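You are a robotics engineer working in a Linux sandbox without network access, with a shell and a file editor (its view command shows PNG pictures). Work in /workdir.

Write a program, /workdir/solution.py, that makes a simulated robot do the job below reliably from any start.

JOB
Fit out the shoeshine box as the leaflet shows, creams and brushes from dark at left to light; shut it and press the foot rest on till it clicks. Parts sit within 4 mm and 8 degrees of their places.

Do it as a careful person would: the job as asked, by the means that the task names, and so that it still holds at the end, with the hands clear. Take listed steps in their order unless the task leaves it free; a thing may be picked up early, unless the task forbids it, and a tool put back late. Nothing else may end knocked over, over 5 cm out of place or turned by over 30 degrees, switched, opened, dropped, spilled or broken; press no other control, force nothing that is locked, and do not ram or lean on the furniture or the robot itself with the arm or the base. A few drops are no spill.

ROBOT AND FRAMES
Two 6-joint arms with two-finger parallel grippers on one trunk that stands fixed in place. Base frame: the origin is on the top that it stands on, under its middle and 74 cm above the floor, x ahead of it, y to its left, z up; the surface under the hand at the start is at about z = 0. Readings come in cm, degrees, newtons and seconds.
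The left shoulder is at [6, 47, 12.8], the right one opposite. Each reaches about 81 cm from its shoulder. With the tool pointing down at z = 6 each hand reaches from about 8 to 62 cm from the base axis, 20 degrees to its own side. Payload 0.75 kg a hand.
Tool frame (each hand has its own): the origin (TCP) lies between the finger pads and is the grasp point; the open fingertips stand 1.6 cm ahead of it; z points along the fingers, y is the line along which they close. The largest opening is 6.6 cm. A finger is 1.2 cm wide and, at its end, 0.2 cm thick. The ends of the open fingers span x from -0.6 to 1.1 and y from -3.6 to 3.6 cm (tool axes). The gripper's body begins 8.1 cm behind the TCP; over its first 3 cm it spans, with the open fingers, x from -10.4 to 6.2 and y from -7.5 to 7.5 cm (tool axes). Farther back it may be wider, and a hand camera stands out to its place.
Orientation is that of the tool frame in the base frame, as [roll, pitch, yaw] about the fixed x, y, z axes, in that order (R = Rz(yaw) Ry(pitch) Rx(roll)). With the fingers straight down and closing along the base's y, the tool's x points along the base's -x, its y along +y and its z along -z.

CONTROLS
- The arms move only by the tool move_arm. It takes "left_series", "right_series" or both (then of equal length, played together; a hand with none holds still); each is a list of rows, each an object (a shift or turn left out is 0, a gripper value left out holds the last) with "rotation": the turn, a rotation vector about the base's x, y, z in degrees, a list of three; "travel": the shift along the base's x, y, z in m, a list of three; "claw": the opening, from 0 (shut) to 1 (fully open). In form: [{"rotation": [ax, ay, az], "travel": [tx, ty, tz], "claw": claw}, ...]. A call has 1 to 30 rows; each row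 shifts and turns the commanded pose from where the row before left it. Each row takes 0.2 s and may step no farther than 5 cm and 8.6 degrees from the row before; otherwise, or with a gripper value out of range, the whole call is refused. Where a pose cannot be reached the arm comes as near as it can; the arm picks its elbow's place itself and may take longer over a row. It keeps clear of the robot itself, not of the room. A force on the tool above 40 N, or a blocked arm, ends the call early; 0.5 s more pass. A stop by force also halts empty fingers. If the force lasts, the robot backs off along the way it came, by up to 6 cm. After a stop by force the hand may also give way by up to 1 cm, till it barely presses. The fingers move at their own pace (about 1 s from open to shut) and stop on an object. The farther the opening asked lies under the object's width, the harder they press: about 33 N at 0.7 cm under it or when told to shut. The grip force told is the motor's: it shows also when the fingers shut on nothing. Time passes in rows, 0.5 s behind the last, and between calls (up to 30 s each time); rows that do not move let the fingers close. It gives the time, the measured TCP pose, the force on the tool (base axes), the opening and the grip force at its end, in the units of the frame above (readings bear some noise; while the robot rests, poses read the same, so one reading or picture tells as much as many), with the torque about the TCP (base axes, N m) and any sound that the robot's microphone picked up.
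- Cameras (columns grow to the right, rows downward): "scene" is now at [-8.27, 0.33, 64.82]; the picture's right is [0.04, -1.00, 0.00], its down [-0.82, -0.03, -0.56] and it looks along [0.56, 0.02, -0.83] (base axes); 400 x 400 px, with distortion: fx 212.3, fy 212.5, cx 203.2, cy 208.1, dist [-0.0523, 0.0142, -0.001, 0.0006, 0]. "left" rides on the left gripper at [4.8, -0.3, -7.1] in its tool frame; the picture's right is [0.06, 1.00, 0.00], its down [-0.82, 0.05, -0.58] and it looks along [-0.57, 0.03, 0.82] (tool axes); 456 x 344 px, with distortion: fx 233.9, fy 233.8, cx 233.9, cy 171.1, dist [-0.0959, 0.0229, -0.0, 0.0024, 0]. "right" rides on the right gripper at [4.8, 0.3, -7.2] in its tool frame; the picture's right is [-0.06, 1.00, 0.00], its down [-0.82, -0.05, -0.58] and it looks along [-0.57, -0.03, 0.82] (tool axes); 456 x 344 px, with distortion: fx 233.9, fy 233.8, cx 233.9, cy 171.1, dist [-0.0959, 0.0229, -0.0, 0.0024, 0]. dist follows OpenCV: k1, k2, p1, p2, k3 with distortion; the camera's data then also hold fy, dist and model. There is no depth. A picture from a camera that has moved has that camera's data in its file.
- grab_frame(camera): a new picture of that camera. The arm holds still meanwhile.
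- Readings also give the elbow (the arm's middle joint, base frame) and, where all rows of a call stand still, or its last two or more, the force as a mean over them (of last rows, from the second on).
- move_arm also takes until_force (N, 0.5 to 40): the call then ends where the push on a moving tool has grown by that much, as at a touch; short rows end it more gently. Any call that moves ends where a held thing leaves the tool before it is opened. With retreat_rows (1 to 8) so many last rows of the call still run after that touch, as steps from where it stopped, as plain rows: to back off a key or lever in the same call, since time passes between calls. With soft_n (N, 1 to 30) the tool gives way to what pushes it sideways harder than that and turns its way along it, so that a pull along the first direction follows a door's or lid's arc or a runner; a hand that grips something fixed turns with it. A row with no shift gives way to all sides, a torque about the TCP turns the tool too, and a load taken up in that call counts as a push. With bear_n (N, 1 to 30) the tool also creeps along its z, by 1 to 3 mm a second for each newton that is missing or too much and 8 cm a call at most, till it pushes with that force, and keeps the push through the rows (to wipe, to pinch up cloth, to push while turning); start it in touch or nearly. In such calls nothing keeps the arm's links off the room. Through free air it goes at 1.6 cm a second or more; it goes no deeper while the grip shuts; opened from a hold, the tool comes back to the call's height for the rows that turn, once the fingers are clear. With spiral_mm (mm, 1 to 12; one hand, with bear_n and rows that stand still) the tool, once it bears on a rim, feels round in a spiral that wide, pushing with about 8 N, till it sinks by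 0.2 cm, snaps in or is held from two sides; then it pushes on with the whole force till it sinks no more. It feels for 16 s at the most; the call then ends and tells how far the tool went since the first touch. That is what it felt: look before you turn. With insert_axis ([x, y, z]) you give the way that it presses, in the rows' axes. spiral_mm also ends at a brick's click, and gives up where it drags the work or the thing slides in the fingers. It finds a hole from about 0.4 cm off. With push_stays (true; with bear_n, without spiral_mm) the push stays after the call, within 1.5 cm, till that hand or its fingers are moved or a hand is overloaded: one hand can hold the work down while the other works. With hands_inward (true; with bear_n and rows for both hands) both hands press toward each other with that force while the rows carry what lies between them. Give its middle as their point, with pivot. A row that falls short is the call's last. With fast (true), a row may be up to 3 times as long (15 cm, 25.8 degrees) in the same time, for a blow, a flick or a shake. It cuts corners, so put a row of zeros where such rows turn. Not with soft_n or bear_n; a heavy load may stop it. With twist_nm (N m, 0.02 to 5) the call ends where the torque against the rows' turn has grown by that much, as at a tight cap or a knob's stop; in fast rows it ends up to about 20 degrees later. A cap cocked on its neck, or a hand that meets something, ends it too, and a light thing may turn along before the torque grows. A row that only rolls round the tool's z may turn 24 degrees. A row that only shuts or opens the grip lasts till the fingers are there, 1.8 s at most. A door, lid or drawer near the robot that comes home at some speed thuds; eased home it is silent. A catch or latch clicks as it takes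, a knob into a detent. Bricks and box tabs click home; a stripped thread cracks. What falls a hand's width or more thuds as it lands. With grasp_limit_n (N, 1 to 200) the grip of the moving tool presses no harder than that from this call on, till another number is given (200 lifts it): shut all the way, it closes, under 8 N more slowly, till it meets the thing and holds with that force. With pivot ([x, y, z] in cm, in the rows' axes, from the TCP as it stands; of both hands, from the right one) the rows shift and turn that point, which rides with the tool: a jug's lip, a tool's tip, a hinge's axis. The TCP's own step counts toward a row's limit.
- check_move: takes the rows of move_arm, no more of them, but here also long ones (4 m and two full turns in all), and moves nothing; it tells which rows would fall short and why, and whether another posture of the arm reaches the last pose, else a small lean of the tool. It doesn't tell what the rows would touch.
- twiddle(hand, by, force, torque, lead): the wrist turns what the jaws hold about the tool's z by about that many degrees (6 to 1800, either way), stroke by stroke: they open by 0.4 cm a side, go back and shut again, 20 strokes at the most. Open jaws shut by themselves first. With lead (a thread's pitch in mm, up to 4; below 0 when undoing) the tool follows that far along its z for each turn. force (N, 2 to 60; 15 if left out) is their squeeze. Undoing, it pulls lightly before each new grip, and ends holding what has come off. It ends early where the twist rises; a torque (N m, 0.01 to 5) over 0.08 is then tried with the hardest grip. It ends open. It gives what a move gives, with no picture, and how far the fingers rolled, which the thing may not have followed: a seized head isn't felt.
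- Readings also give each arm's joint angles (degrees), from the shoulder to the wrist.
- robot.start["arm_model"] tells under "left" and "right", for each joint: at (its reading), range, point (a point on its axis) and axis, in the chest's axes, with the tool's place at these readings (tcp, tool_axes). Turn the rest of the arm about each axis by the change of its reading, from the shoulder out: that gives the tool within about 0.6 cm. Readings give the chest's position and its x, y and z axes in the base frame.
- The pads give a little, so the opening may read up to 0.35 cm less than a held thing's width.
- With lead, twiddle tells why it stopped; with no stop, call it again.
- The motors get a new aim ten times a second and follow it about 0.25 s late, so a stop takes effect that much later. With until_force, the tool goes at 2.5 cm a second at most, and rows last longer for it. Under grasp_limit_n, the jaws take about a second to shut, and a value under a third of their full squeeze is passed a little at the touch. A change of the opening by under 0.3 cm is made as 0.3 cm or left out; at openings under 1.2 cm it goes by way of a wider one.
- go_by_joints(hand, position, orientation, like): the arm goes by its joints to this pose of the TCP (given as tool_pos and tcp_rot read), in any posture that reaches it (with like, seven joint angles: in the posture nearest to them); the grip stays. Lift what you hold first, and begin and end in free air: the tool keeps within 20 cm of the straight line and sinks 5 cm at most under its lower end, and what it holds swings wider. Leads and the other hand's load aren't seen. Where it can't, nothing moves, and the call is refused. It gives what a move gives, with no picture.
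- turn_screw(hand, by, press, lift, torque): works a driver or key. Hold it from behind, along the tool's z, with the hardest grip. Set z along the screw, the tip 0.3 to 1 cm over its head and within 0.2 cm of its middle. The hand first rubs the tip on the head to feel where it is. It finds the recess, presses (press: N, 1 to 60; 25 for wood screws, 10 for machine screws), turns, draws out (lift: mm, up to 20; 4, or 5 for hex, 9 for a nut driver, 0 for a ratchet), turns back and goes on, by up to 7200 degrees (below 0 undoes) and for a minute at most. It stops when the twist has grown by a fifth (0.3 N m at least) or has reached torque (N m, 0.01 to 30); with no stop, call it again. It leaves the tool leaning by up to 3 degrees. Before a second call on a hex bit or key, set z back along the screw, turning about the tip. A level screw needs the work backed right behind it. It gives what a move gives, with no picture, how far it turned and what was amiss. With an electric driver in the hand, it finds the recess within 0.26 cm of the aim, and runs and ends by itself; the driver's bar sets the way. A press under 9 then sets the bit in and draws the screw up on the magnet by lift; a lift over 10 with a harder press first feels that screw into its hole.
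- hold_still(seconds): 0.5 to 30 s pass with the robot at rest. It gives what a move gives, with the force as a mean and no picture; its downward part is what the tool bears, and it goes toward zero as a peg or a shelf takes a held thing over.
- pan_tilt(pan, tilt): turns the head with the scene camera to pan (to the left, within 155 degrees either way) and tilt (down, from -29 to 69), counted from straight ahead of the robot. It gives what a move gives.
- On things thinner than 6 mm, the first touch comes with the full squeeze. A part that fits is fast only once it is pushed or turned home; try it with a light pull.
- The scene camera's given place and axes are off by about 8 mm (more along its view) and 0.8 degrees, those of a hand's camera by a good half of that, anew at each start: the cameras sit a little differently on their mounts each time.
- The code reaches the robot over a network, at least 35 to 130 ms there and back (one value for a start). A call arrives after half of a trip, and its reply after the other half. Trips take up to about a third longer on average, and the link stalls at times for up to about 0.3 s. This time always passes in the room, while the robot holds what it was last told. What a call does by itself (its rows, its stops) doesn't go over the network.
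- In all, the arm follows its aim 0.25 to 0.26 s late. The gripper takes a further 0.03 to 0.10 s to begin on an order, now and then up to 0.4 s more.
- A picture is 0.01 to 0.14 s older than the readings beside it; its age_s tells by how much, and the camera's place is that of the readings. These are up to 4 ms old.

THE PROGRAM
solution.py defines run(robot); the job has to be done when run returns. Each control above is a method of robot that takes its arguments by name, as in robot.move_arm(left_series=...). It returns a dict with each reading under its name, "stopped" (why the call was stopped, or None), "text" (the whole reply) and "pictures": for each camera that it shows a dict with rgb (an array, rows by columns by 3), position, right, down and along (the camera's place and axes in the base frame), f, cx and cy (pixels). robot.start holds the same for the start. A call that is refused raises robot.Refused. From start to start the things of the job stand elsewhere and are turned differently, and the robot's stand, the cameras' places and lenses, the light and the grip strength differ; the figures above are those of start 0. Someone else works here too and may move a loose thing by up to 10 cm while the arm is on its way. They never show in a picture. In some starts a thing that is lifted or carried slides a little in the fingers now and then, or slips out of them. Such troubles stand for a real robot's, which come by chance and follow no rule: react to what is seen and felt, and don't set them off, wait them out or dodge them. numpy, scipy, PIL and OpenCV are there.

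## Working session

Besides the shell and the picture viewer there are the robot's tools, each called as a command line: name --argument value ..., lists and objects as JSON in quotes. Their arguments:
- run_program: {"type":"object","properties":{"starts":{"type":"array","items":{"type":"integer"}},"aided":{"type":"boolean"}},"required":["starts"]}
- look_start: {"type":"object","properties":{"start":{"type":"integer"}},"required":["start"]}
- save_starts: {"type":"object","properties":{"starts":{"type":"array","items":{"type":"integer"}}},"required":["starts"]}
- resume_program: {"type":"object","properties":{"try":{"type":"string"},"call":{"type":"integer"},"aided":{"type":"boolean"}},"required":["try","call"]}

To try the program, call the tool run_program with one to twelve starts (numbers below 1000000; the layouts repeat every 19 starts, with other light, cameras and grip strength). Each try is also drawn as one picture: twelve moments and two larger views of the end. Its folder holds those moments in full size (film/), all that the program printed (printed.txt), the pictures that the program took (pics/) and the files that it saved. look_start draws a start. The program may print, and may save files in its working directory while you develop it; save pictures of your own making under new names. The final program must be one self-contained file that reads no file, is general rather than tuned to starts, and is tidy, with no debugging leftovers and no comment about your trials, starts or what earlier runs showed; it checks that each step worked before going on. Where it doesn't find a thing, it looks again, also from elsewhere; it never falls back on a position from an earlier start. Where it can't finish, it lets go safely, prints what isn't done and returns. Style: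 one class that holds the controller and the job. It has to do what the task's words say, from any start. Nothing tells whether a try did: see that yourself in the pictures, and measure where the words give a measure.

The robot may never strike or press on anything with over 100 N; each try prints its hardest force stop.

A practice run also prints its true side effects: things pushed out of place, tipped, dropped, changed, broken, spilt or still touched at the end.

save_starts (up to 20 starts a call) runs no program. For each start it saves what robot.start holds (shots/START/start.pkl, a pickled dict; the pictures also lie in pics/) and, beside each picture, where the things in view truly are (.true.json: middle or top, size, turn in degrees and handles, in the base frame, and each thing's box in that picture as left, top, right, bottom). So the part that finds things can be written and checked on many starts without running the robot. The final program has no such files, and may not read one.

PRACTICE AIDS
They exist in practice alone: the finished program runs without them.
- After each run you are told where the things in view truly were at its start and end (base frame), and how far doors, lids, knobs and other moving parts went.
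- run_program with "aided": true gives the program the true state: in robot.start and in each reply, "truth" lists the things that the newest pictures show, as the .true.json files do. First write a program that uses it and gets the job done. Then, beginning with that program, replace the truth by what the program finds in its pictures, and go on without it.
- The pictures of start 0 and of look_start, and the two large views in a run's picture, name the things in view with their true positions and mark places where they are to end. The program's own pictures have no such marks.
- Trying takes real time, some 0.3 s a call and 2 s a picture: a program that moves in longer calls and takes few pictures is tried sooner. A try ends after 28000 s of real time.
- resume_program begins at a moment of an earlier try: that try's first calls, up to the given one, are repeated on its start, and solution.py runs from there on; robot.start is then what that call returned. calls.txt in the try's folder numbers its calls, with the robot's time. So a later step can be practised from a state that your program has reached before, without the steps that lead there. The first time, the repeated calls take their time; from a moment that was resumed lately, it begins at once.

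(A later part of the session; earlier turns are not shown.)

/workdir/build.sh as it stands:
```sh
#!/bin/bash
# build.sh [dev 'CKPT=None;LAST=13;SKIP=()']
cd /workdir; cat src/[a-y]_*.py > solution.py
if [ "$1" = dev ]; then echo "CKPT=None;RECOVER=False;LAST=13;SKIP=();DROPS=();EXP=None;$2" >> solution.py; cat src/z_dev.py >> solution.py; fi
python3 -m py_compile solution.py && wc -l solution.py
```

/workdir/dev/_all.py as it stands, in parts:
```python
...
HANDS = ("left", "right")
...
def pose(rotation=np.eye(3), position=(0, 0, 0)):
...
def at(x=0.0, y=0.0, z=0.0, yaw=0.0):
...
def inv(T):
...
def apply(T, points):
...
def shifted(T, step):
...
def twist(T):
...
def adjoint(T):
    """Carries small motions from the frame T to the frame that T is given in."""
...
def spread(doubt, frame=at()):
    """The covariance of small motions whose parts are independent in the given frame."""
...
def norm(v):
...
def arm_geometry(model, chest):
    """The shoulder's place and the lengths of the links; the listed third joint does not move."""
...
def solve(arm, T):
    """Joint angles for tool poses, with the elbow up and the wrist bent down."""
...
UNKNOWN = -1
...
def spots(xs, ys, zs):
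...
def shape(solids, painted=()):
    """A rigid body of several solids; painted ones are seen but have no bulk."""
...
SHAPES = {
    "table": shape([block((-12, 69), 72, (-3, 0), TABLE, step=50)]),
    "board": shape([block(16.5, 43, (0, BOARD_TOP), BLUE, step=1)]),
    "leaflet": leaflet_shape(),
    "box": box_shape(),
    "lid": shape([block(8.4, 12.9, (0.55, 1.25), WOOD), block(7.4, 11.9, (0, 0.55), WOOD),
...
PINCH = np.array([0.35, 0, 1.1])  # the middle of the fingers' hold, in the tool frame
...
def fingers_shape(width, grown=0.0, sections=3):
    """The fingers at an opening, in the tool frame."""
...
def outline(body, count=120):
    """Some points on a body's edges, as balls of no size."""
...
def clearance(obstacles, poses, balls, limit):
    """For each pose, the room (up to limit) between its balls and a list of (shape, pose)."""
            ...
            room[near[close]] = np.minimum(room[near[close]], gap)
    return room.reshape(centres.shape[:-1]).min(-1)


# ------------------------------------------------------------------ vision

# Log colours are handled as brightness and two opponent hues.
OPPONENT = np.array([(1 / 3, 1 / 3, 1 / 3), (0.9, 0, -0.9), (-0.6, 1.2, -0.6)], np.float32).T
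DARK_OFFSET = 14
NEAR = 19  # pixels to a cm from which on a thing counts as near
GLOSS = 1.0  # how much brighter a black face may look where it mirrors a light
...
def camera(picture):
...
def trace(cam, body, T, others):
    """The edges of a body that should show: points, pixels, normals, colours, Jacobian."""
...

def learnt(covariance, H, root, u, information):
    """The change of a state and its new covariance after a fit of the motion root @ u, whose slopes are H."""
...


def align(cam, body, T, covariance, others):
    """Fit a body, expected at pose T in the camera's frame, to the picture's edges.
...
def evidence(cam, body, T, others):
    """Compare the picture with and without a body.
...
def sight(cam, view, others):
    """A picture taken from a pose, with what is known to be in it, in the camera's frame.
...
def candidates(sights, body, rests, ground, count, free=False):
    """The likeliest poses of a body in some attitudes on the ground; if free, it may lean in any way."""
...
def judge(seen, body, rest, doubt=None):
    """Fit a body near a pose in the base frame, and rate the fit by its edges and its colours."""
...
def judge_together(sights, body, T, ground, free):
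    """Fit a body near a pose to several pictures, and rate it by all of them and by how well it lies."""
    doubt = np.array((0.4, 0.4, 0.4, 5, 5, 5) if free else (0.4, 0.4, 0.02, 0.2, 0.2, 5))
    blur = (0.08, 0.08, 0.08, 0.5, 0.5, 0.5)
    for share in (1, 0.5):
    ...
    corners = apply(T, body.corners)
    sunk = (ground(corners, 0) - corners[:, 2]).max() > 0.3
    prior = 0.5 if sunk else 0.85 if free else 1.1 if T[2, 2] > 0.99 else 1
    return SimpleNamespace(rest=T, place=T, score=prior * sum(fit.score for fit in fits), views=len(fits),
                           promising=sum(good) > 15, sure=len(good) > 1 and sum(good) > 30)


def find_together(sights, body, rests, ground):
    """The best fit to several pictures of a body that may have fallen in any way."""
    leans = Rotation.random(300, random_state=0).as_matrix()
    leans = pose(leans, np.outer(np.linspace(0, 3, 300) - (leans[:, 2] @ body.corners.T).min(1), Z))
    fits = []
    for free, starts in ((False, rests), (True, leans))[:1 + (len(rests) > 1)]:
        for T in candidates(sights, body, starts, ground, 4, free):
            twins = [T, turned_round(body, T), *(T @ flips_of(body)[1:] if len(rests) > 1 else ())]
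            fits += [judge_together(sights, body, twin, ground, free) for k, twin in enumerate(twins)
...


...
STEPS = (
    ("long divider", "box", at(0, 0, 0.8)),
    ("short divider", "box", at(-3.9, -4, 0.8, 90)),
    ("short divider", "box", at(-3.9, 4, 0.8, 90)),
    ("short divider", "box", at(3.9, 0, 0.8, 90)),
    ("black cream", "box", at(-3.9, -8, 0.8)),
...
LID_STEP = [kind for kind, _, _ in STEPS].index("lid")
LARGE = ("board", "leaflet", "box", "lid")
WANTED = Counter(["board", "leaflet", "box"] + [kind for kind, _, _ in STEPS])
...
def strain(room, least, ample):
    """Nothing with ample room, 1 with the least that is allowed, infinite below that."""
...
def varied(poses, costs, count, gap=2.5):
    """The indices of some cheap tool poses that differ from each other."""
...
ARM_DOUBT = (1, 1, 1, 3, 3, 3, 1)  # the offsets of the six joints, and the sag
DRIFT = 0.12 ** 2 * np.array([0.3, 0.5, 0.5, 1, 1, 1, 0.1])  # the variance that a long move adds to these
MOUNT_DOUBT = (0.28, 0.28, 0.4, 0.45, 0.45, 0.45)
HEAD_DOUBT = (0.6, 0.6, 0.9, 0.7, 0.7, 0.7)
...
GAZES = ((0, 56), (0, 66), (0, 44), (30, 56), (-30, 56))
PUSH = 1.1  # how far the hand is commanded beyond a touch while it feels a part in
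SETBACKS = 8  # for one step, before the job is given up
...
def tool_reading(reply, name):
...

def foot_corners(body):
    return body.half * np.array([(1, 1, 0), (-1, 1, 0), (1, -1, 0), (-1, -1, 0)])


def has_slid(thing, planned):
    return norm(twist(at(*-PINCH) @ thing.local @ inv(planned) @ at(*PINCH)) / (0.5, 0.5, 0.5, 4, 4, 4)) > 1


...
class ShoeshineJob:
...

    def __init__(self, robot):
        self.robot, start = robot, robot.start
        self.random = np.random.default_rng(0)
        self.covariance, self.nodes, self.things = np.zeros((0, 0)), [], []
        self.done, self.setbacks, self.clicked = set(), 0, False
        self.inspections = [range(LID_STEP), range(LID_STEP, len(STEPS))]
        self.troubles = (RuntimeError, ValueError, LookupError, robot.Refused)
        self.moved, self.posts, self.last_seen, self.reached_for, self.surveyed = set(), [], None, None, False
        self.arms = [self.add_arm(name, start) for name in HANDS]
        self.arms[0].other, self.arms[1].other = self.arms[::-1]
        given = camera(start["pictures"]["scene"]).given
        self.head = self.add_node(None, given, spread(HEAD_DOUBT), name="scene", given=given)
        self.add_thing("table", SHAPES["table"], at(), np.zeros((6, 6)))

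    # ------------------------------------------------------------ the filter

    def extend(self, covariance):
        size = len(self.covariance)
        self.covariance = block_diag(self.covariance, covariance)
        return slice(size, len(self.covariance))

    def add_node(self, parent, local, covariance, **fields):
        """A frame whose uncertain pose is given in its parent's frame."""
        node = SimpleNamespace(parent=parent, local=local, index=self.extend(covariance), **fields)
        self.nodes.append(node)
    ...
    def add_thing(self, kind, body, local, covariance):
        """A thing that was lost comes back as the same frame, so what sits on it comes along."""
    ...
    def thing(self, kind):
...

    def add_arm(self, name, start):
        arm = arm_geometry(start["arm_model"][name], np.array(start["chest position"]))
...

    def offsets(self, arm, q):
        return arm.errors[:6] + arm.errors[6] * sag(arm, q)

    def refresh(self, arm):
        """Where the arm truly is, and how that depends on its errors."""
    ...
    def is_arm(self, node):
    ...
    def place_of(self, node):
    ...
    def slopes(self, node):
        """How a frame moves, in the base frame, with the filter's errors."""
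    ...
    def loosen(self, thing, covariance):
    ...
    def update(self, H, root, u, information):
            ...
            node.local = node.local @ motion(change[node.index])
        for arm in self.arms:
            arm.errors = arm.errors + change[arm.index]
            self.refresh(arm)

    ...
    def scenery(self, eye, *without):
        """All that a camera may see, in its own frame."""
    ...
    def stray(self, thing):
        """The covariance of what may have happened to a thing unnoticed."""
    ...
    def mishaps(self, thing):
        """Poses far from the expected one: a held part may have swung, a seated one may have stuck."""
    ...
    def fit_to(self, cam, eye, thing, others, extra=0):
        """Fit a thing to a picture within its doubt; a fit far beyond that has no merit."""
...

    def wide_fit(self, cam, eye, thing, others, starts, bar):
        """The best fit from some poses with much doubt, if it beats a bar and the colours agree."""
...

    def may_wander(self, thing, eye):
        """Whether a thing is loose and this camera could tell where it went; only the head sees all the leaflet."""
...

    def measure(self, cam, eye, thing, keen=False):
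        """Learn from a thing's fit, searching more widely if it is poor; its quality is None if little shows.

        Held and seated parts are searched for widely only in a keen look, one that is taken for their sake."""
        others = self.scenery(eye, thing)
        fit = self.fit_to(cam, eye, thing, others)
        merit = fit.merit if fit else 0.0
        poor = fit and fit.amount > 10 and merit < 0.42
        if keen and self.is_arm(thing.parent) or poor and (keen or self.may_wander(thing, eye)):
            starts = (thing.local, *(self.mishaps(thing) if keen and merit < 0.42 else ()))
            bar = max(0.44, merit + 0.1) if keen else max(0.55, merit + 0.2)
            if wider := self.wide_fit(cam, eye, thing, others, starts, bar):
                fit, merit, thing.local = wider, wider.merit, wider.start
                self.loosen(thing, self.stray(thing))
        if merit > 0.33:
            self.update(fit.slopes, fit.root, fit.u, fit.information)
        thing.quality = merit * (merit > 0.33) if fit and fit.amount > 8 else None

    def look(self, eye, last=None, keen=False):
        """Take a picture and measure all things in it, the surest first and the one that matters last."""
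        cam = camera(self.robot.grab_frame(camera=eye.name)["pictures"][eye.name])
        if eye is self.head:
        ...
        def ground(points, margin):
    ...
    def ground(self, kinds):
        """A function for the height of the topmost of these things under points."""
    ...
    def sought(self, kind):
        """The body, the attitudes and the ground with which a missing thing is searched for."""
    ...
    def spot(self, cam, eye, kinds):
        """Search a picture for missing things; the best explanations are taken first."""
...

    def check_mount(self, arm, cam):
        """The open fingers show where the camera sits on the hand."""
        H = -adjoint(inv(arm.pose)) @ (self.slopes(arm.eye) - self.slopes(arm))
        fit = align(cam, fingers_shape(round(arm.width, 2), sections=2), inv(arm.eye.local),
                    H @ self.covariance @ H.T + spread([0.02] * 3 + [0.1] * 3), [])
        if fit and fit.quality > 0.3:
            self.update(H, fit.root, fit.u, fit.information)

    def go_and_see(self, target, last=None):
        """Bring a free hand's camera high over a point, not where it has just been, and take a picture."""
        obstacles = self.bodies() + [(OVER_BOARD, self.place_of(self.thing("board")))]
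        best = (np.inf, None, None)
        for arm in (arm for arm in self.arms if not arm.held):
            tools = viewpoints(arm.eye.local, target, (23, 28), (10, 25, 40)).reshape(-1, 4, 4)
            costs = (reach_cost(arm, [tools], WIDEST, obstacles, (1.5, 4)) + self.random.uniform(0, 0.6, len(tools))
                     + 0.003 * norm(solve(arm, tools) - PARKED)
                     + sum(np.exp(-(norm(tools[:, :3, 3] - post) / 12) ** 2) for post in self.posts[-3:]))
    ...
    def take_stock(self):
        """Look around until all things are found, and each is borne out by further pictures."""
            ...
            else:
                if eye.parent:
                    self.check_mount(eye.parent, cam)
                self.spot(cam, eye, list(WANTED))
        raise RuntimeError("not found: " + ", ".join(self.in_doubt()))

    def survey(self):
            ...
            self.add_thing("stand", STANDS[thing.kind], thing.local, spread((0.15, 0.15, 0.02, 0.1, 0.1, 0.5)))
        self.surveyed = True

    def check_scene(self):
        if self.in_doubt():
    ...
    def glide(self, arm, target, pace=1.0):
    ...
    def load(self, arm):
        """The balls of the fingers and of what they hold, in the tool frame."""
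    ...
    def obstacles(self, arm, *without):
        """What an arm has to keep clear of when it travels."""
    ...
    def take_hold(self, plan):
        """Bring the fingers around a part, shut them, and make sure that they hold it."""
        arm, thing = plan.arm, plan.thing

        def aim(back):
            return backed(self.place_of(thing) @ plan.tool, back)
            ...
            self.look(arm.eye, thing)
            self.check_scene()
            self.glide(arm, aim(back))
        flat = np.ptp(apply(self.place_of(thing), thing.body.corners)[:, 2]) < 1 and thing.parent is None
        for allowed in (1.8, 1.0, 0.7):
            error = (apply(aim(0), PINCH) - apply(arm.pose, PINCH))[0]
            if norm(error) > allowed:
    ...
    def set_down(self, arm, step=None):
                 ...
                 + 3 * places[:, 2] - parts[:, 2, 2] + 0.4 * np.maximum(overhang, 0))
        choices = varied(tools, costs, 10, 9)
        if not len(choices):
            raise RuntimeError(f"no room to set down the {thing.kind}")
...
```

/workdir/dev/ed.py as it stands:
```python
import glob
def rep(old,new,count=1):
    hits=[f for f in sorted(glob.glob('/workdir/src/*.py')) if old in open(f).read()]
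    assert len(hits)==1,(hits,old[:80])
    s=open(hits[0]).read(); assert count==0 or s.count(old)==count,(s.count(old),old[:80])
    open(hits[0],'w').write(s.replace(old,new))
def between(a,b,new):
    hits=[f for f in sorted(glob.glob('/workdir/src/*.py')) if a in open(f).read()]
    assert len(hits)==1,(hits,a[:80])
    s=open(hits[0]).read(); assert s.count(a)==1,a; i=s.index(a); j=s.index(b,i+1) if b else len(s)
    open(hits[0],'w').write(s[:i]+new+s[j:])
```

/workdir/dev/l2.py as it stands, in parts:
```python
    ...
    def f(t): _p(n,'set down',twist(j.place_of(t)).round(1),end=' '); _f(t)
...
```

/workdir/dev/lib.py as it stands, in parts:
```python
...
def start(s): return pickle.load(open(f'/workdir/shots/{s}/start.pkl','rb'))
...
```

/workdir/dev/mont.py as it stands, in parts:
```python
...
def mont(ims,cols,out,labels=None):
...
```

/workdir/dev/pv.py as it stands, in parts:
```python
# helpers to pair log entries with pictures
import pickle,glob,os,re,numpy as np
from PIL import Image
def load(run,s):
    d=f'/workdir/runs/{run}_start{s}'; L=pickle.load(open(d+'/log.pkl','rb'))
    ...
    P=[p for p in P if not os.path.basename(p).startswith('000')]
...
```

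```bash
cd /workdir/dev && cat > e13a.py <<'EOF'
from ed import *
rep('MOUNT_DOUBT = (0.28, 0.28, 0.4, 0.45, 0.45, 0.45)','MOUNT_DOUBT = (0.3, 0.3, 0.55, 0.45, 0.45, 0.45)')
rep('''def learnt(covariance''','''def darkness(cam, body, T):
    """How much darker the picture is just inside a body's outline than just outside it."""
    edges = trace(cam, body, T, [])
    outward = 2.0 * (edges.colour[1] == UNKNOWN) - 2.0 * (edges.colour[0] == UNKNOWN)
    outer, inner = (cam.image[tuple(np.round(edges.pixel + side[:, None] * edges.normal).astype(int).T[::-1])].mean(1)
                    for side in (outward, -outward))
    return np.log(outer / inner).sum() / (np.count_nonzero(outward) + 1)


def learnt(covariance''')
between('    def check_mount(self, arm, cam):','    def go_and_see','''    def check_mount(self, arm, cam):
        """The open fingers show where the camera sits on the hand; of several fits, the darkest outline counts."""
        fingers, fits = fingers_shape(round(arm.width, 2), sections=2), []
        H = -adjoint(inv(arm.pose)) @ (self.slopes(arm.eye) - self.slopes(arm))
        covariance = H @ self.covariance @ H.T + spread([0.02] * 3 + [0.1] * 3)
        doubt = np.sqrt(np.diag(self.covariance)[arm.eye.index][:3])
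        shifts = 1.3 * doubt * np.array(spots(*[(0, -1, 1)] * 3))[:27 if norm(doubt) > 0.3 else 1]
        for mount in arm.eye.local @ pose(position=shifts):
            fit = align(cam, fingers, inv(mount), covariance, [])
            if fit and fit.quality > 0.3:
                fits.append((darkness(cam, fingers, fit.pose) - 0.01 * norm((mount - arm.eye.local)[:3, 3]), mount, fit))
        if fits:
            _, arm.eye.local, fit = max(fits, key=lambda each: each[0])
            self.update(H, fit.root, fit.u, fit.information)

''')
# a survey starts from a fresh filter, and is begun anew if its pictures contradict each other
between('    def __init__(self, robot):','    def extend','''    def __init__(self, robot):
        self.robot, self.random = robot, np.random.default_rng(0)
        self.done, self.setbacks, self.clicked = set(), 0, False
        self.inspections = [range(LID_STEP), range(LID_STEP, len(STEPS))]
        self.troubles = (RuntimeError, ValueError, LookupError, robot.Refused)
        self.moved, self.posts, self.last_seen, self.reached_for, self.surveyed = set(), [], None, None, False
        self.arms = [arm_at_start(robot.start, name) for name in HANDS]
        self.arms[0].other, self.arms[1].other = self.arms[::-1]
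        self.clear_filter()

    # ------------------------------------------------------------ the filter

    def clear_filter(self):
        """Know nothing but the robot's own figures and the table."""
        self.covariance, self.nodes, self.things = np.zeros((0, 0)), [], []
        for arm in self.arms:
            arm.index, arm.errors = self.extend(np.diag(np.square(ARM_DOUBT))), np.zeros(7)
            arm.eye = self.add_node(arm, arm.mount, spread(MOUNT_DOUBT), name=arm.name)
            self.refresh(arm)
        given = camera(self.robot.start["pictures"]["scene"]).given
        self.head = self.add_node(None, given, spread(HEAD_DOUBT), name="scene", given=given)
        self.add_thing("table", SHAPES["table"], at(), np.zeros((6, 6)))

''')
between('    def add_arm(self, name, start):','    def offsets','')
rep('''def foot_corners(body):''','''def arm_at_start(start, name):
    """An arm's geometry, its state and its camera's given mount."""
    arm = arm_geometry(start["arm_model"][name], np.array(start["chest position"]))
    arm.name, arm.held, arm.width = name, None, start[name + "_gripper_width"]
    arm.reading = arm.command = solve(arm, tool_reading(start, name))
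    arm.lead, arm.side, arm.adrift = np.zeros(6), np.zeros(6), True
    arm.lens = camera(start["pictures"][name])
    arm.mount = inv(tool_reading(start, name)) @ arm.lens.given
    return arm


def foot_corners(body):''')
rep('''                if eye.parent:
                    self.check_mount(eye.parent, cam)
                self.spot(cam, eye, list(WANTED))
''','''                misfits = [thing.kind for thing in self.things if thing.quality == 0 and thing.kind != "leaflet"]
                if len(misfits) > 2 or set(misfits) & set(LARGE[:3]) and self.setbacks < 4:
                    raise RuntimeError("the pictures do not agree on: " + ", ".join(misfits))
                if eye.parent:
                    self.check_mount(eye.parent, cam)
                self.spot(cam, eye, list(WANTED))
''')
rep('''        for arm in self.arms:
            self.check_mount(arm, arm.lens)
        self.take_stock()''','''        self.clear_filter()
        for arm in self.arms:
            self.check_mount(arm, arm.lens)
        self.take_stock()''')
EOF
python3 e13a.py; cd ..; for f in runs/02[567]_start*/dev.txt; do sed -n '1,/^STEP/p' $f | grep "look" | grep -v "bad: \[\]" | sed "s|^|$(basename $(dirname $f)) |" ; done | grep -v 027_start76 | cut -c1-150
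```

```text
025_start56   look 25 right box 0.57 | None None bad: ['brown cream']
025_start57   look 23 left box 0.78 | q 0.73 [39.4  39.33  0.91  0.    0.    0.6 ] bad: ['lid']
025_start61   look 16 left box 0.56 | None None bad: ['board']
025_start63   look 25 right box 0.64 | None None bad: ['board']
025_start64   look 16 left box 0.57 | None None bad: ['board']
026_start66   look 13 right box 0.00 | None None bad: ['board', 'box']
026_start67   look 16 left box 0.54 | None None bad: ['long divider']
026_start68   look 10 left box 0.00 | None None bad: ['box']
026_start68   look 13 right box 0.56 | None None bad: ['cream brush']
026_start68   look 16 left box 0.38 | None None bad: ['foot rest', 'dauber']
026_start68   look 21 left box 0.76 | q 0.66 [57.09 21.59  0.9  -0.01 -0.   11.58] bad: ['board']
026_start70   look 19 left box None | q 0.62 [56.45 37.02  0.9   0.   -0.01 -0.77] bad: ['black brush']
026_start71   look 19 left box 0.00 | q 0.71 [56.05 37.43  0.9  -0.   -0.    0.46] bad: ['box']
026_start72   look 25 right box 0.63 | q 0.55 [63.48 -1.26  0.9   0.01 -0.02 -0.04] bad: ['board']
027_start67   look 16 left box 0.54 | None None bad: ['long divider']
027_start77   look 13 right box 0.63 | None None bad: ['black cream']
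027_start77   look 18 left box None | q 0.62 [55.91 37.44  0.9   0.01 -0.01 -0.01] bad: ['long divider']
027_start78   look 16 left box 0.60 | None None bad: ['long divider']
027_start81   look 13 right box 0.65 | None None bad: ['black cream']
```

```bash
cd /workdir/dev && cat > e13b.py <<'EOF'
from ed import *
rep('''                if len(misfits) > 2 or set(misfits) & set(LARGE[:3]) and self.setbacks < 4:''','''                if (len(misfits) > 2 or "box" in misfits) and self.setbacks < SETBACKS / 2:''')
rep('''        self.surveyed = True

''','''        self.surveyed, self.setbacks = True, 0

''')
between('    def wide_fit(self','    def may_wander','''    def wide_fit(self, cam, eye, thing, others, starts, bar, gain):
        """The best fit from some poses with much doubt, if it beats a bar and its colours gain this much."""
        expected, fits = thing.local, []
        for start in starts:
            thing.local = start
            fits.append(self.fit_to(cam, eye, thing, others, self.stray(thing)))
        thing.local = expected
        fit = max((f for f in fits if f and f.amount > 10), key=lambda f: f.merit - 0.01 * f.leap, default=None)
        if not fit or fit.merit - 0.01 * fit.leap < bar:
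            return None
        old, new = (evidence(cam, thing.body, T, others).gain
                    for T in (inv(self.place_of(eye)) @ self.place_of(thing), fit.pose))
        return fit if new > old + gain else None

''')
between('    def measure(self, cam','    def look(self','''    def measure(self, cam, eye, thing, keen=False):
        """Learn from a thing's fit, searching more widely if it is poor; its quality is None if little shows.

        Held and seated parts are searched for most widely in a keen look, one that is taken for their sake."""
        others, held = self.scenery(eye, thing), self.is_arm(thing.parent)
        fit, searches = self.fit_to(cam, eye, thing, others), []
        merit, shows = (fit.merit, fit.amount > 10) if fit else (0.0, False)
        if keen and held or shows and merit < 0.42 and (keen or self.may_wander(thing, eye)):
            starts = (thing.local, *(self.mishaps(thing) if keen and merit < 0.42 else ()))
            searches.append((starts, max(0.44, merit + 0.1) if keen else max(0.55, merit + 0.2), -0.15))
        if held and shows and merit < 0.62 and eye is not self.head:
            searches.append((shifted(thing.local, SLIDES), max(0.48, merit + 0.1), 0.3))
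        wider = filter(None, (self.wide_fit(cam, eye, thing, others, *search) for search in searches))
        if best := max(wider, key=lambda each: each.merit, default=None):
            fit, merit, thing.local = best, best.merit, best.start
            self.loosen(thing, self.stray(thing))
        if merit > 0.33:
            self.update(fit.slopes, fit.root, fit.u, fit.information)
        thing.quality = merit * (merit > 0.33) if fit and fit.amount > 8 else None

''')
rep('''PUSH = 1.1''','''SLIDES = 1.2 * np.array([0 * X, X, -X, Z, -Z])  # where a part that has slid is looked for, in the tool frame
PUSH = 1.1''')
rep('''        arm, thing = plan.arm, plan.thing

        def aim(back):''','''        arm, thing, planned = plan.arm, plan.thing, plan.thing.local

        def aim(back):''')
rep('''            self.check_scene()
            self.glide(arm, aim(back))
''','''            self.check_scene()
            if self.is_arm(thing.parent) and has_slid(thing, planned, 1.6):
                raise RuntimeError(f"the {thing.kind} has slid in the fingers")
            self.glide(arm, aim(back))
''')
rep('''def has_slid(thing, planned):
    return norm(twist(at(*-PINCH) @ thing.local @ inv(planned) @ at(*PINCH)) / (0.5, 0.5, 0.5, 4, 4, 4)) > 1
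''','''def has_slid(thing, planned, slack=1.0):
    return norm(twist(at(*-PINCH) @ thing.local @ inv(planned) @ at(*PINCH)) / (0.5, 0.5, 0.5, 4, 4, 4)) > slack
''')
rep('''        choices = varied(tools, costs, 10, 9)
''','''        costs[np.argsort(costs)[300:]] = np.inf
        left = np.isfinite(costs)
        costs[left] += strain(gap_between(obstacles[2:-1], thing.body, parts[left], 2), 0.7, 2)
        choices = varied(tools, costs, 10, 9)
''')
rep('''    return room.reshape(centres.shape[:-1]).min(-1)
''','''    return room.reshape(centres.shape[:-1]).min(-1)


def gap_between(obstacles, body, poses, limit):
    """For each pose of a body, the room between it and the obstacles, from all the edges of both."""
    points = np.vstack([apply(T, other.samples[:, 0]) for other, T in obstacles])
    return np.minimum(clearance(obstacles, poses, outline(body, len(body.samples)), limit),
                      clearance([(body, at())], inv(poses), np.c_[points, np.zeros(len(points))], limit))
''')
EOF
python3 e13b.py; cd ..; ./build.sh dev 'LAST=-1'; cat dev/l2.py; sed -n '/^STEP 9/,$p' runs/027_start81/dev.txt | cut -c1-170 | head -60
```

```text
2491 solution.py
exec(open('/workdir/dev/dry.py').read().split('_p=print')[0])
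_p=print
for n in map(int,sys.argv[1:]):
    j=Dry(Fake(n)); j.n=n; j.out=''; j.pics=0; j.room=[9,0,9,0]; j.now=0; j.pressing=False; t0=time.time()
    j.random=np.random.default_rng(n)
    j.raise_arms(); j.survey()
    for st in range(9):
        t=[t for t in j.things if t.kind==STEPS[st][0] and t.step is None][0]
        t.parent,t.local,t.step=j.thing('box'),STEPS[st][2],st; j.done.add(st)
    j.inspections=[]
    _f=j.forget
    def f(t): _p(n,'set down',twist(j.place_of(t)).round(1),end=' '); _f(t)
    j.forget=f
    j.do_step(9); _p(np.round(j.costs,2),j.out,j.room,round(time.time()-t0,1))
STEP 9 lid call 496 clock 859.5 cpu 61
 plan right 0.00 p[ 50.6 -29.8   4.8] z[ 0.5   0.   -0.87] cam[-0.9 -0.  -0.5] [ 26.  17. 109. -27.  29.  47.]
  look 500 scene box 0.71 | None None bad: []
  look 501 right box 0.74 | q 0.63 [ 50.86 -29.9    0.9   -0.03  -0.09  89.97] bad: []
  look 503 right box 0.81 | q 0.59 [ 50.91 -29.94   0.92  -0.08  -0.08  89.99] bad: []
  shut 507 right 3.96
 holds 507 right width 3.96 miss [ 0.11  0.05 -0.06 -0.34  0.15 -0.64]
  look 509 right box None | q 0.77 [ 50.49 -30.18   3.52  -0.45   0.71  89.65] bad: []
 forget 511 lid [ 41.7 -28.9   2.4  -0.4  -0.8  -2.2]
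RECOVER 513
  look 515 scene box 0.69 | None None bad: []
  look 518 right box 0.47 | None None bad: ['board']
  look 520 right box 0.57 | None None bad: []
  look 522 right box 0.51 | None None bad: ['board']
  look 525 right box 0.51 | None None bad: ['board']
  look 528 right box 0.50 | None None bad: []
  look 531 left box 0.79 | None None bad: []
  look 534 right box 0.65 | None None bad: []
  hint [ 41.7 -28.4   3.7]
  look 536 right box 0.46 | None None bad: []
  hint [ 41.5 -28.3   3.7]
  look 538 right box 0.62 | None None bad: ['board']
  hint [ 41.5 -28.3   3.7]
  look 540 right box 0.49 | None None bad: ['board']
  hint [ 41.5 -28.3   3.7]
  look 542 right box None | None None bad: ['board']
  look 545 left box 0.66 | None None bad: []
  look 547 left box 0.71 | None None bad: []
  look 550 right box 0.63 | None None bad: []
  look 553 left box 0.78 | None None bad: []
  look 555 left box 0.69 | None None bad: []
  look 558 right box 0.38 | None None bad: ['board']
  look 560 right box 0.56 | None None bad: []
  look 563 left box 0.82 | None None bad: []
  look 565 left box None | None None bad: []
  look 568 right box None | None None bad: []
  look 570 right box 0.57 | None None bad: []
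  look 573 left box 0.72 | None None bad: []
  look 575 left box None | None None bad: []
  look 578 right box 0.61 | None None bad: []
  look 580 right box 0.71 | None None bad: []
  look 582 right box 0.00 | None None bad: ['board', 'box']
  look 584 right box None | None None bad: []
  hint [ 37.5 -34.1  13.8]
  look 586 right box 0.51 | None None bad: []
  hint [ 41.7 -25.8   3.6]
  look 588 right box 0.51 | None None bad: ['board']
  look 590 right box 0.59 | None None bad: ['board']
  look 593 left box 0.82 | None None bad: []
  look 596 right box 0.49 | None None bad: []
  hint [ 41.5 -28.9   3.7]
  look 598 right box 0.52 | None None bad: []
  hint [ 41.5 -28.8   3.7]
  look 600 right box 0.50 | None None bad: ['board']
  look 603 left box 0.68 | None None bad: []
  look 605 left box 0.85 | None None bad: []
  look 608 right box 0.62 | None None bad: []
  look 611 left box 0.75 | None None bad: []
  look 613 left box 0.65 | None None bad: []
  look 616 right box 0.40 | None None bad: ['board']
```

```bash
cd /workdir/dev && cat > f5.py <<'EOF'
from rp import *
job=restore('027',81,513)
L=load('027',81); E=[e for e in L if e['n'] in map(int,sys.argv[1].split(','))]
sights=[]
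for e in E:
    cam=entry_cam(e); sights.append(sight(cam,e['C'],entry_items(e)))
    print(e['n'],[(t['centre'],t['yaw'],t['tilt']) for t in e['truth'] if 'lid' in t['name']])
t=time.time(); body,rests,ground=job.sought('lid')
fit=find_together(sights,body,rests,ground); print(time.time()-t,twist(fit.place),fit.score,fit.promising,fit.sure)
ims=[]
for s_,e in zip(sights,E):
    f=judge(s_,body,fit.place,(0.08, 0.08, 0.08, 0.5, 0.5, 0.5)); print(e['n'],f and (f.quality,f.seen,f.score))
    ims.append(cv2.resize(np.asarray(crop(rgb(e),0,0,456,344,2,0,[(trace(s_.cam,body,inv(s_.view)@fit.place,s_.others).pixel,(0,255,0))])),(684,516),interpolation=cv2.INTER_AREA))
mont(ims,2,'../pics/m.png',[str(e['n']) for e in E])
EOF
python3 f5.py 534,536,538,540
```

```text
534 [([41.4, -28.7, 5.2], 87.0, 8)]
536 [([41.4, -28.7, 5.2], 87.0, 8)]
538 [([41.4, -28.7, 5.2], 87.0, 8)]
540 [([41.4, -28.7, 5.2], 87.0, 8)]
7.734039306640625 [ 41.48 -28.26   0.9   -0.05  -0.09 178.18] 140.962581307465 True False
534 (np.float64(0.46472610483233867), namespace(gain=np.float64(2.470321665096927), pixels=22032, share=np.float64(0.6946651532349603)), np.float64(95.21921165877843))
536 (np.float64(0.179053625486242), namespace(gain=np.float64(2.3719223798373044), pixels=25164, share=np.float64(0.9246031746031746)), np.float64(14.605915181415739))
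538 (np.float64(0.19006957360631827), namespace(gain=np.float64(1.7888340919362655), pixels=22968, share=np.float64(0.8498560566915184)), np.float64(12.531443611874424))
540 (np.float64(0.12679544661119244), namespace(gain=np.float64(1.8228655414822785), pixels=24048, share=np.float64(0.8953815874308596)), np.float64(5.791230736535943))
```

View /workdir/pics/m.png

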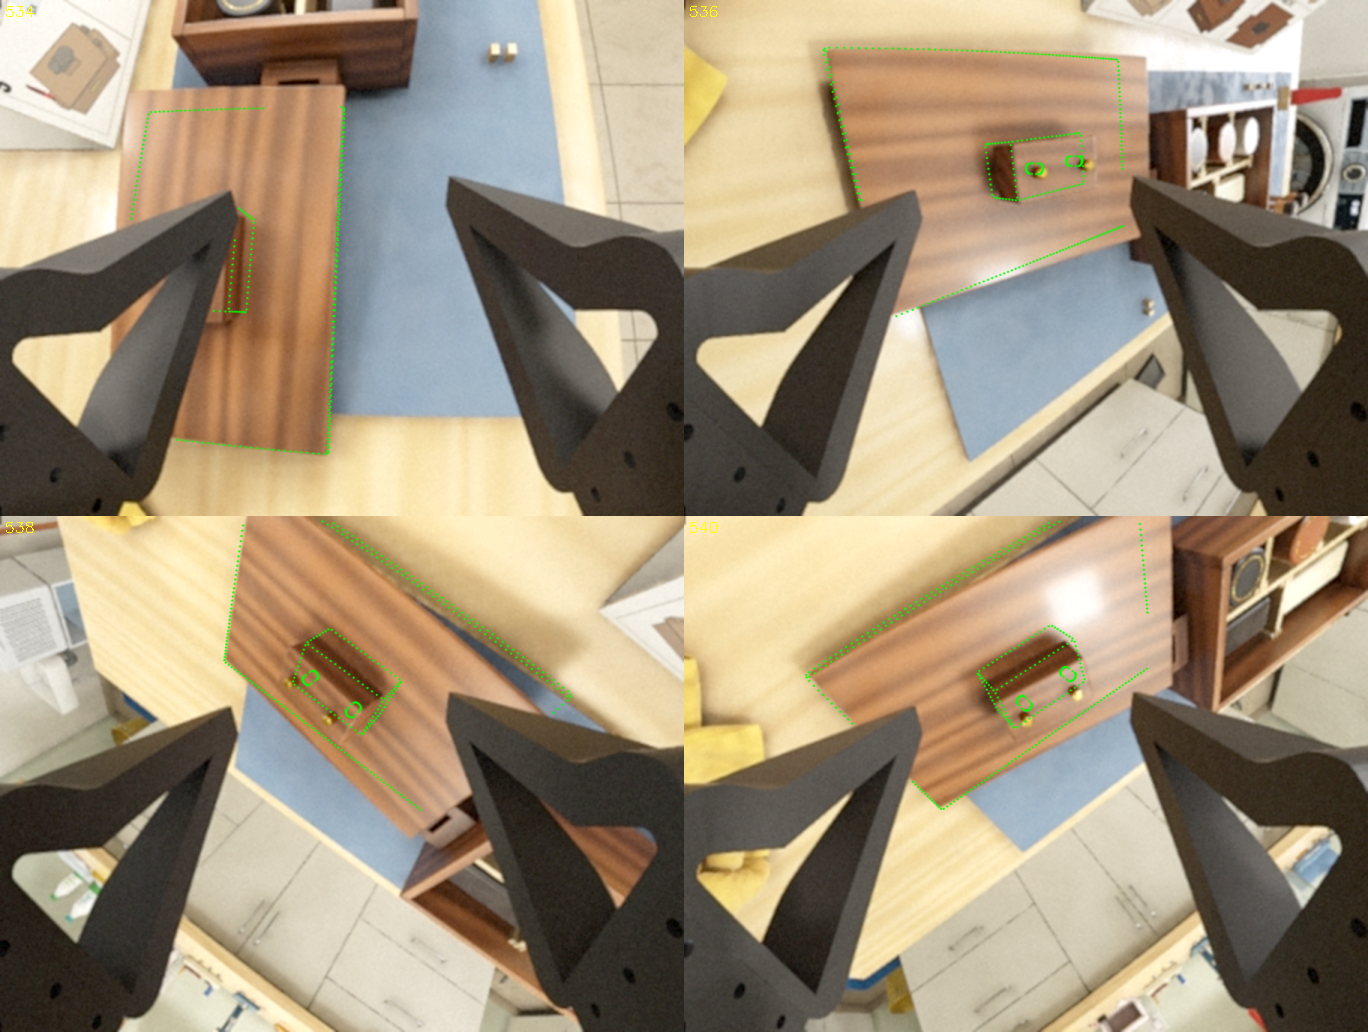

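```bash
cd /workdir/dev && cat > e13c.py <<'EOF'
from ed import *
rep('''    leans = Rotation.random(300, random_state=0).as_matrix()
    leans = pose(leans, np.outer(np.linspace(0, 3, 300) - (leans[:, 2] @ body.corners.T).min(1), Z))
    fits = []
    for free, starts in ((False, rests), (True, leans))[:1 + (len(rests) > 1)]:
        for T in candidates(sights, body, starts, ground, 4, free):
''','''    random, fits = np.random.default_rng(0), []
    searches = [(False, rests, 4)]
    for leaning, drop, count in ((8, 0.5, 2), (180, 3, 4))[:2 * (len(rests) > 1)]:
        leans = Rotation.from_rotvec(random.normal(0, leaning, (300, 3)), degrees=True).as_matrix()
        leans = leans @ random.choice(rests, 300)[:, :3, :3]
        heights = np.linspace(0, drop, 300) - (leans[:, 2] @ body.corners.T).min(1)
        searches.append((True, pose(leans, np.outer(heights, Z)), count))
    for free, starts, count in searches:
        for T in candidates(sights, body, starts, ground, count, free):
''')
EOF
python3 e13c.py; python3 f5.py 534,536,538,540;  python3 f5.py 518,520,522; python3 f5.py 520,522,525,528
```

```text
534 [([41.4, -28.7, 5.2], 87.0, 8)]
536 [([41.4, -28.7, 5.2], 87.0, 8)]
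538 [([41.4, -28.7, 5.2], 87.0, 8)]
540 [([41.4, -28.7, 5.2], 87.0, 8)]
10.816195487976074 [ 41.72 -28.28   2.46   0.05 -12.62 176.9 ] 469.13559754216385 True True
534 (np.float64(0.6434002793729023), namespace(gain=np.float64(2.305218924869939), pixels=25272, share=np.float64(0.7177914110429447)), np.float64(184.6073792104391))
536 (np.float64(0.4652109727237048), namespace(gain=np.float64(2.312135238303342), pixels=27432, share=np.float64(0.9158653846153846)), np.float64(100.80099938605522))
538 (np.float64(0.610986423818899), namespace(gain=np.float64(2.179455937065944), pixels=21960, share=np.float64(0.8402203856749311)), np.float64(148.22651846051096))
540 (np.float64(0.5504088557203087), namespace(gain=np.float64(1.9252542111162754), pixels=25920, share=np.float64(0.9252090921782392)), np.float64(118.28933534554042))
518 [([41.4, -28.7, 5.2], 87.0, 8)]
520 [([41.4, -28.7, 5.2], 87.0, 8)]
522 [([41.4, -28.7, 5.2], 87.0, 8)]
8.660831451416016 [ 41.64 -28.78   0.9    0.07   0.19 176.65] 50.08472792094345 False False
518 (np.float64(0.26840773245501093), namespace(gain=np.float64(2.481515927072083), pixels=29124, share=np.float64(0.8992337726821342)), np.float64(36.656643093728086))
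520 (np.float64(0.12097077389113624), namespace(gain=np.float64(1.615534978784456), pixels=23184, share=np.float64(0.8251884989704772)), np.float64(4.71384515721576))
522 (np.float64(0.11132667865967323), namespace(gain=np.float64(1.995563029401439), pixels=18100, share=np.float64(0.8684144621508693)), np.float64(4.161082586277474))
520 [([41.4, -28.7, 5.2], 87.0, 8)]
522 [([41.4, -28.7, 5.2], 87.0, 8)]
525 [([41.4, -28.7, 5.2], 87.0, 8)]
528 [([41.4, -28.7, 5.2], 87.0, 8)]
10.433567762374878 [  41.79  -28.53    4.2  -171.86    3.97   -0.05] 123.12379600414049 True True
520 (np.float64(0.4977778548536555), namespace(gain=np.float64(1.9489372624573202), pixels=23112, share=np.float64(0.8371051145650688)), np.float64(92.25025332244891))
522 (np.float64(0.28871019536218634), namespace(gain=np.float64(1.8940309563568691), pixels=20450, share=np.float64(0.8536338637381037)), np.float64(28.53649693376905))
525 (np.float64(0.4521568747192006), namespace(gain=np.float64(2.2618382343687444), pixels=25488, share=np.float64(0.8530120481927711)), np.float64(90.14557091308355))
528 (np.float64(0.3251913486455538), namespace(gain=np.float64(2.0556667270402063), pixels=17075, share=np.float64(0.8268765133171913)), np.float64(35.31527083897945))
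```

```bash
cd /workdir/dev && cat > e13d.py <<'EOF'
from ed import *
rep('''    doubt = np.array((0.4, 0.4, 0.4, 5, 5, 5) if free else (0.4, 0.4, 0.02, 0.2, 0.2, 5))
''','''    slack = max(0.4, 0.07 * norm(body.half))
    doubt = np.array((slack, slack, slack, 5, 5, 5) if free else (slack, slack, 0.02, 0.2, 0.2, 5))
''')
rep('''    sunk = (ground(corners, 0) - corners[:, 2]).max() > 0.3
    prior = 0.5 if sunk else 0.85''','''    sunk = (ground(corners, 0) - corners[:, 2]).max()
    prior = 0.5 if sunk > 0.3 else 0.85''')
rep('''sure=len(good) > 1 and sum(good) > 30)''','''sure=len(good) > 1 and sum(good) > 30 and sunk < 1.2)''')
EOF
python3 e13d.py; (for v in 534,536,538,540 518,520,522 520,522,525,528; do python3 f5.py $v | grep "True$\|False$"; done) > /tmp/a.txt & (for v in 518,520,522,525 584,586,588,590 596,598,600; do python3 f5.py $v | grep "True$\|False$"; done); wait; cat /tmp/a.txt
```

```text
21.093242406845093 [ 41.75 -28.38   2.53   7.7   -0.31  -2.66] 403.7589821778068 True True
23.72781205177307 [ 41.67 -28.24   2.51  -0.04 -12.66 176.96] 352.5584459686181 True True
13.683459043502808 [ 41.52 -28.86   6.4  179.88  -5.23   0.17] 88.7794360742824 True False
20.355703592300415 [ 41.72 -28.28   2.46   8.16   0.03  -2.65] 468.9701355337268 True True
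15.712167501449585 [ 41.63 -28.78   0.9    0.08   0.2  176.66] 48.771309653111025 False False
18.61456274986267 [ 41.78 -28.25   2.44   8.18  -0.06  -2.67] 382.8138037121634 True True
```

```bash
cd /workdir/dev
(python3 l2.py 0 1 2 3 4 5 2>&1 | cut -c1-220 > /tmp/a.txt) & python3 l2.py 6 7 8 9 10 11 2>&1 | cut -c1-220; wait; cat /tmp/a.txt
```

```text
6 set down [ 42.6 -30.4   1.2   0.    0.    0.8] [0. 0.]  9:RR(0.0) [np.float64(3.0), 9, np.float64(3.0), 9] 5.0
7 set down [  44.5  -29.2    1.1   -0.    -0.  -117. ] [0. 0.]  9:RR(0.0) [np.float64(3.0), 9, np.float64(3.0), 9] 5.0
8 set down [  43.6  -31.7    1.1   -0.    -0.  -106.5] [0. 0.]  9:RR(0.0) [np.float64(3.0), 9, np.float64(3.0), 9] 4.7
9 set down [  47.3  -30.9    1.2   -0.    -0.  -115.2] [0. 0.]  9:RR(0.0) [np.float64(3.0), 9, np.float64(3.0), 9] 4.6
10 set down [  58.5  -29.5    1.2   -0.    -0.  -156.2] [0. 0.]  9:RR(0.0) [np.float64(3.0), 9, np.float64(3.0), 9] 4.9
11 set down [ 44.8 -29.1   1.1   0.    0.   84.3] [0.   0.53]  9:RR(0.0) [np.float64(3.0), 9, np.float64(3.0), 9] 4.6
0 set down [ 46.5 -30.4   1.4   0.    0.   86.5] [0.   0.74]  9:RR(0.0) [np.float64(3.0), 9, np.float64(3.0), 9] 5.0
1 set down [ 46.4 -28.6   1.2  -0.   -0.   92.4] [0.   0.96]  9:RR(0.0) [np.float64(3.0), 9, np.float64(3.0), 9] 5.0
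2 set down [ 45.  -28.5   1.1  -0.   -0.  -97. ] [0. 0.]  9:RR(0.0) [np.float64(3.0), 9, np.float64(2.349968138728424), 9] 4.7
3 set down [  45.1  -29.4    1.1   -0.    -0.  -113.1] [0. 0.]  9:RR(0.0) [np.float64(3.0), 9, np.float64(3.0), 9] 4.8
4 set down [ 46.9 -27.4   1.1   0.    0.   80. ] [0.   0.81]  9:RR(0.0) [np.float64(3.0), 9, np.float64(3.0), 9] 4.6
5 set down [ 44.1 -28.3   1.2   0.    0.   76.5] [0.   0.39]  9:RR(0.0) [np.float64(3.0), 9, np.float64(3.0), 9] 4.7
```

```bash
cd /workdir && ./build.sh dev 'LAST=-1'
```

```text
2496 solution.py
```

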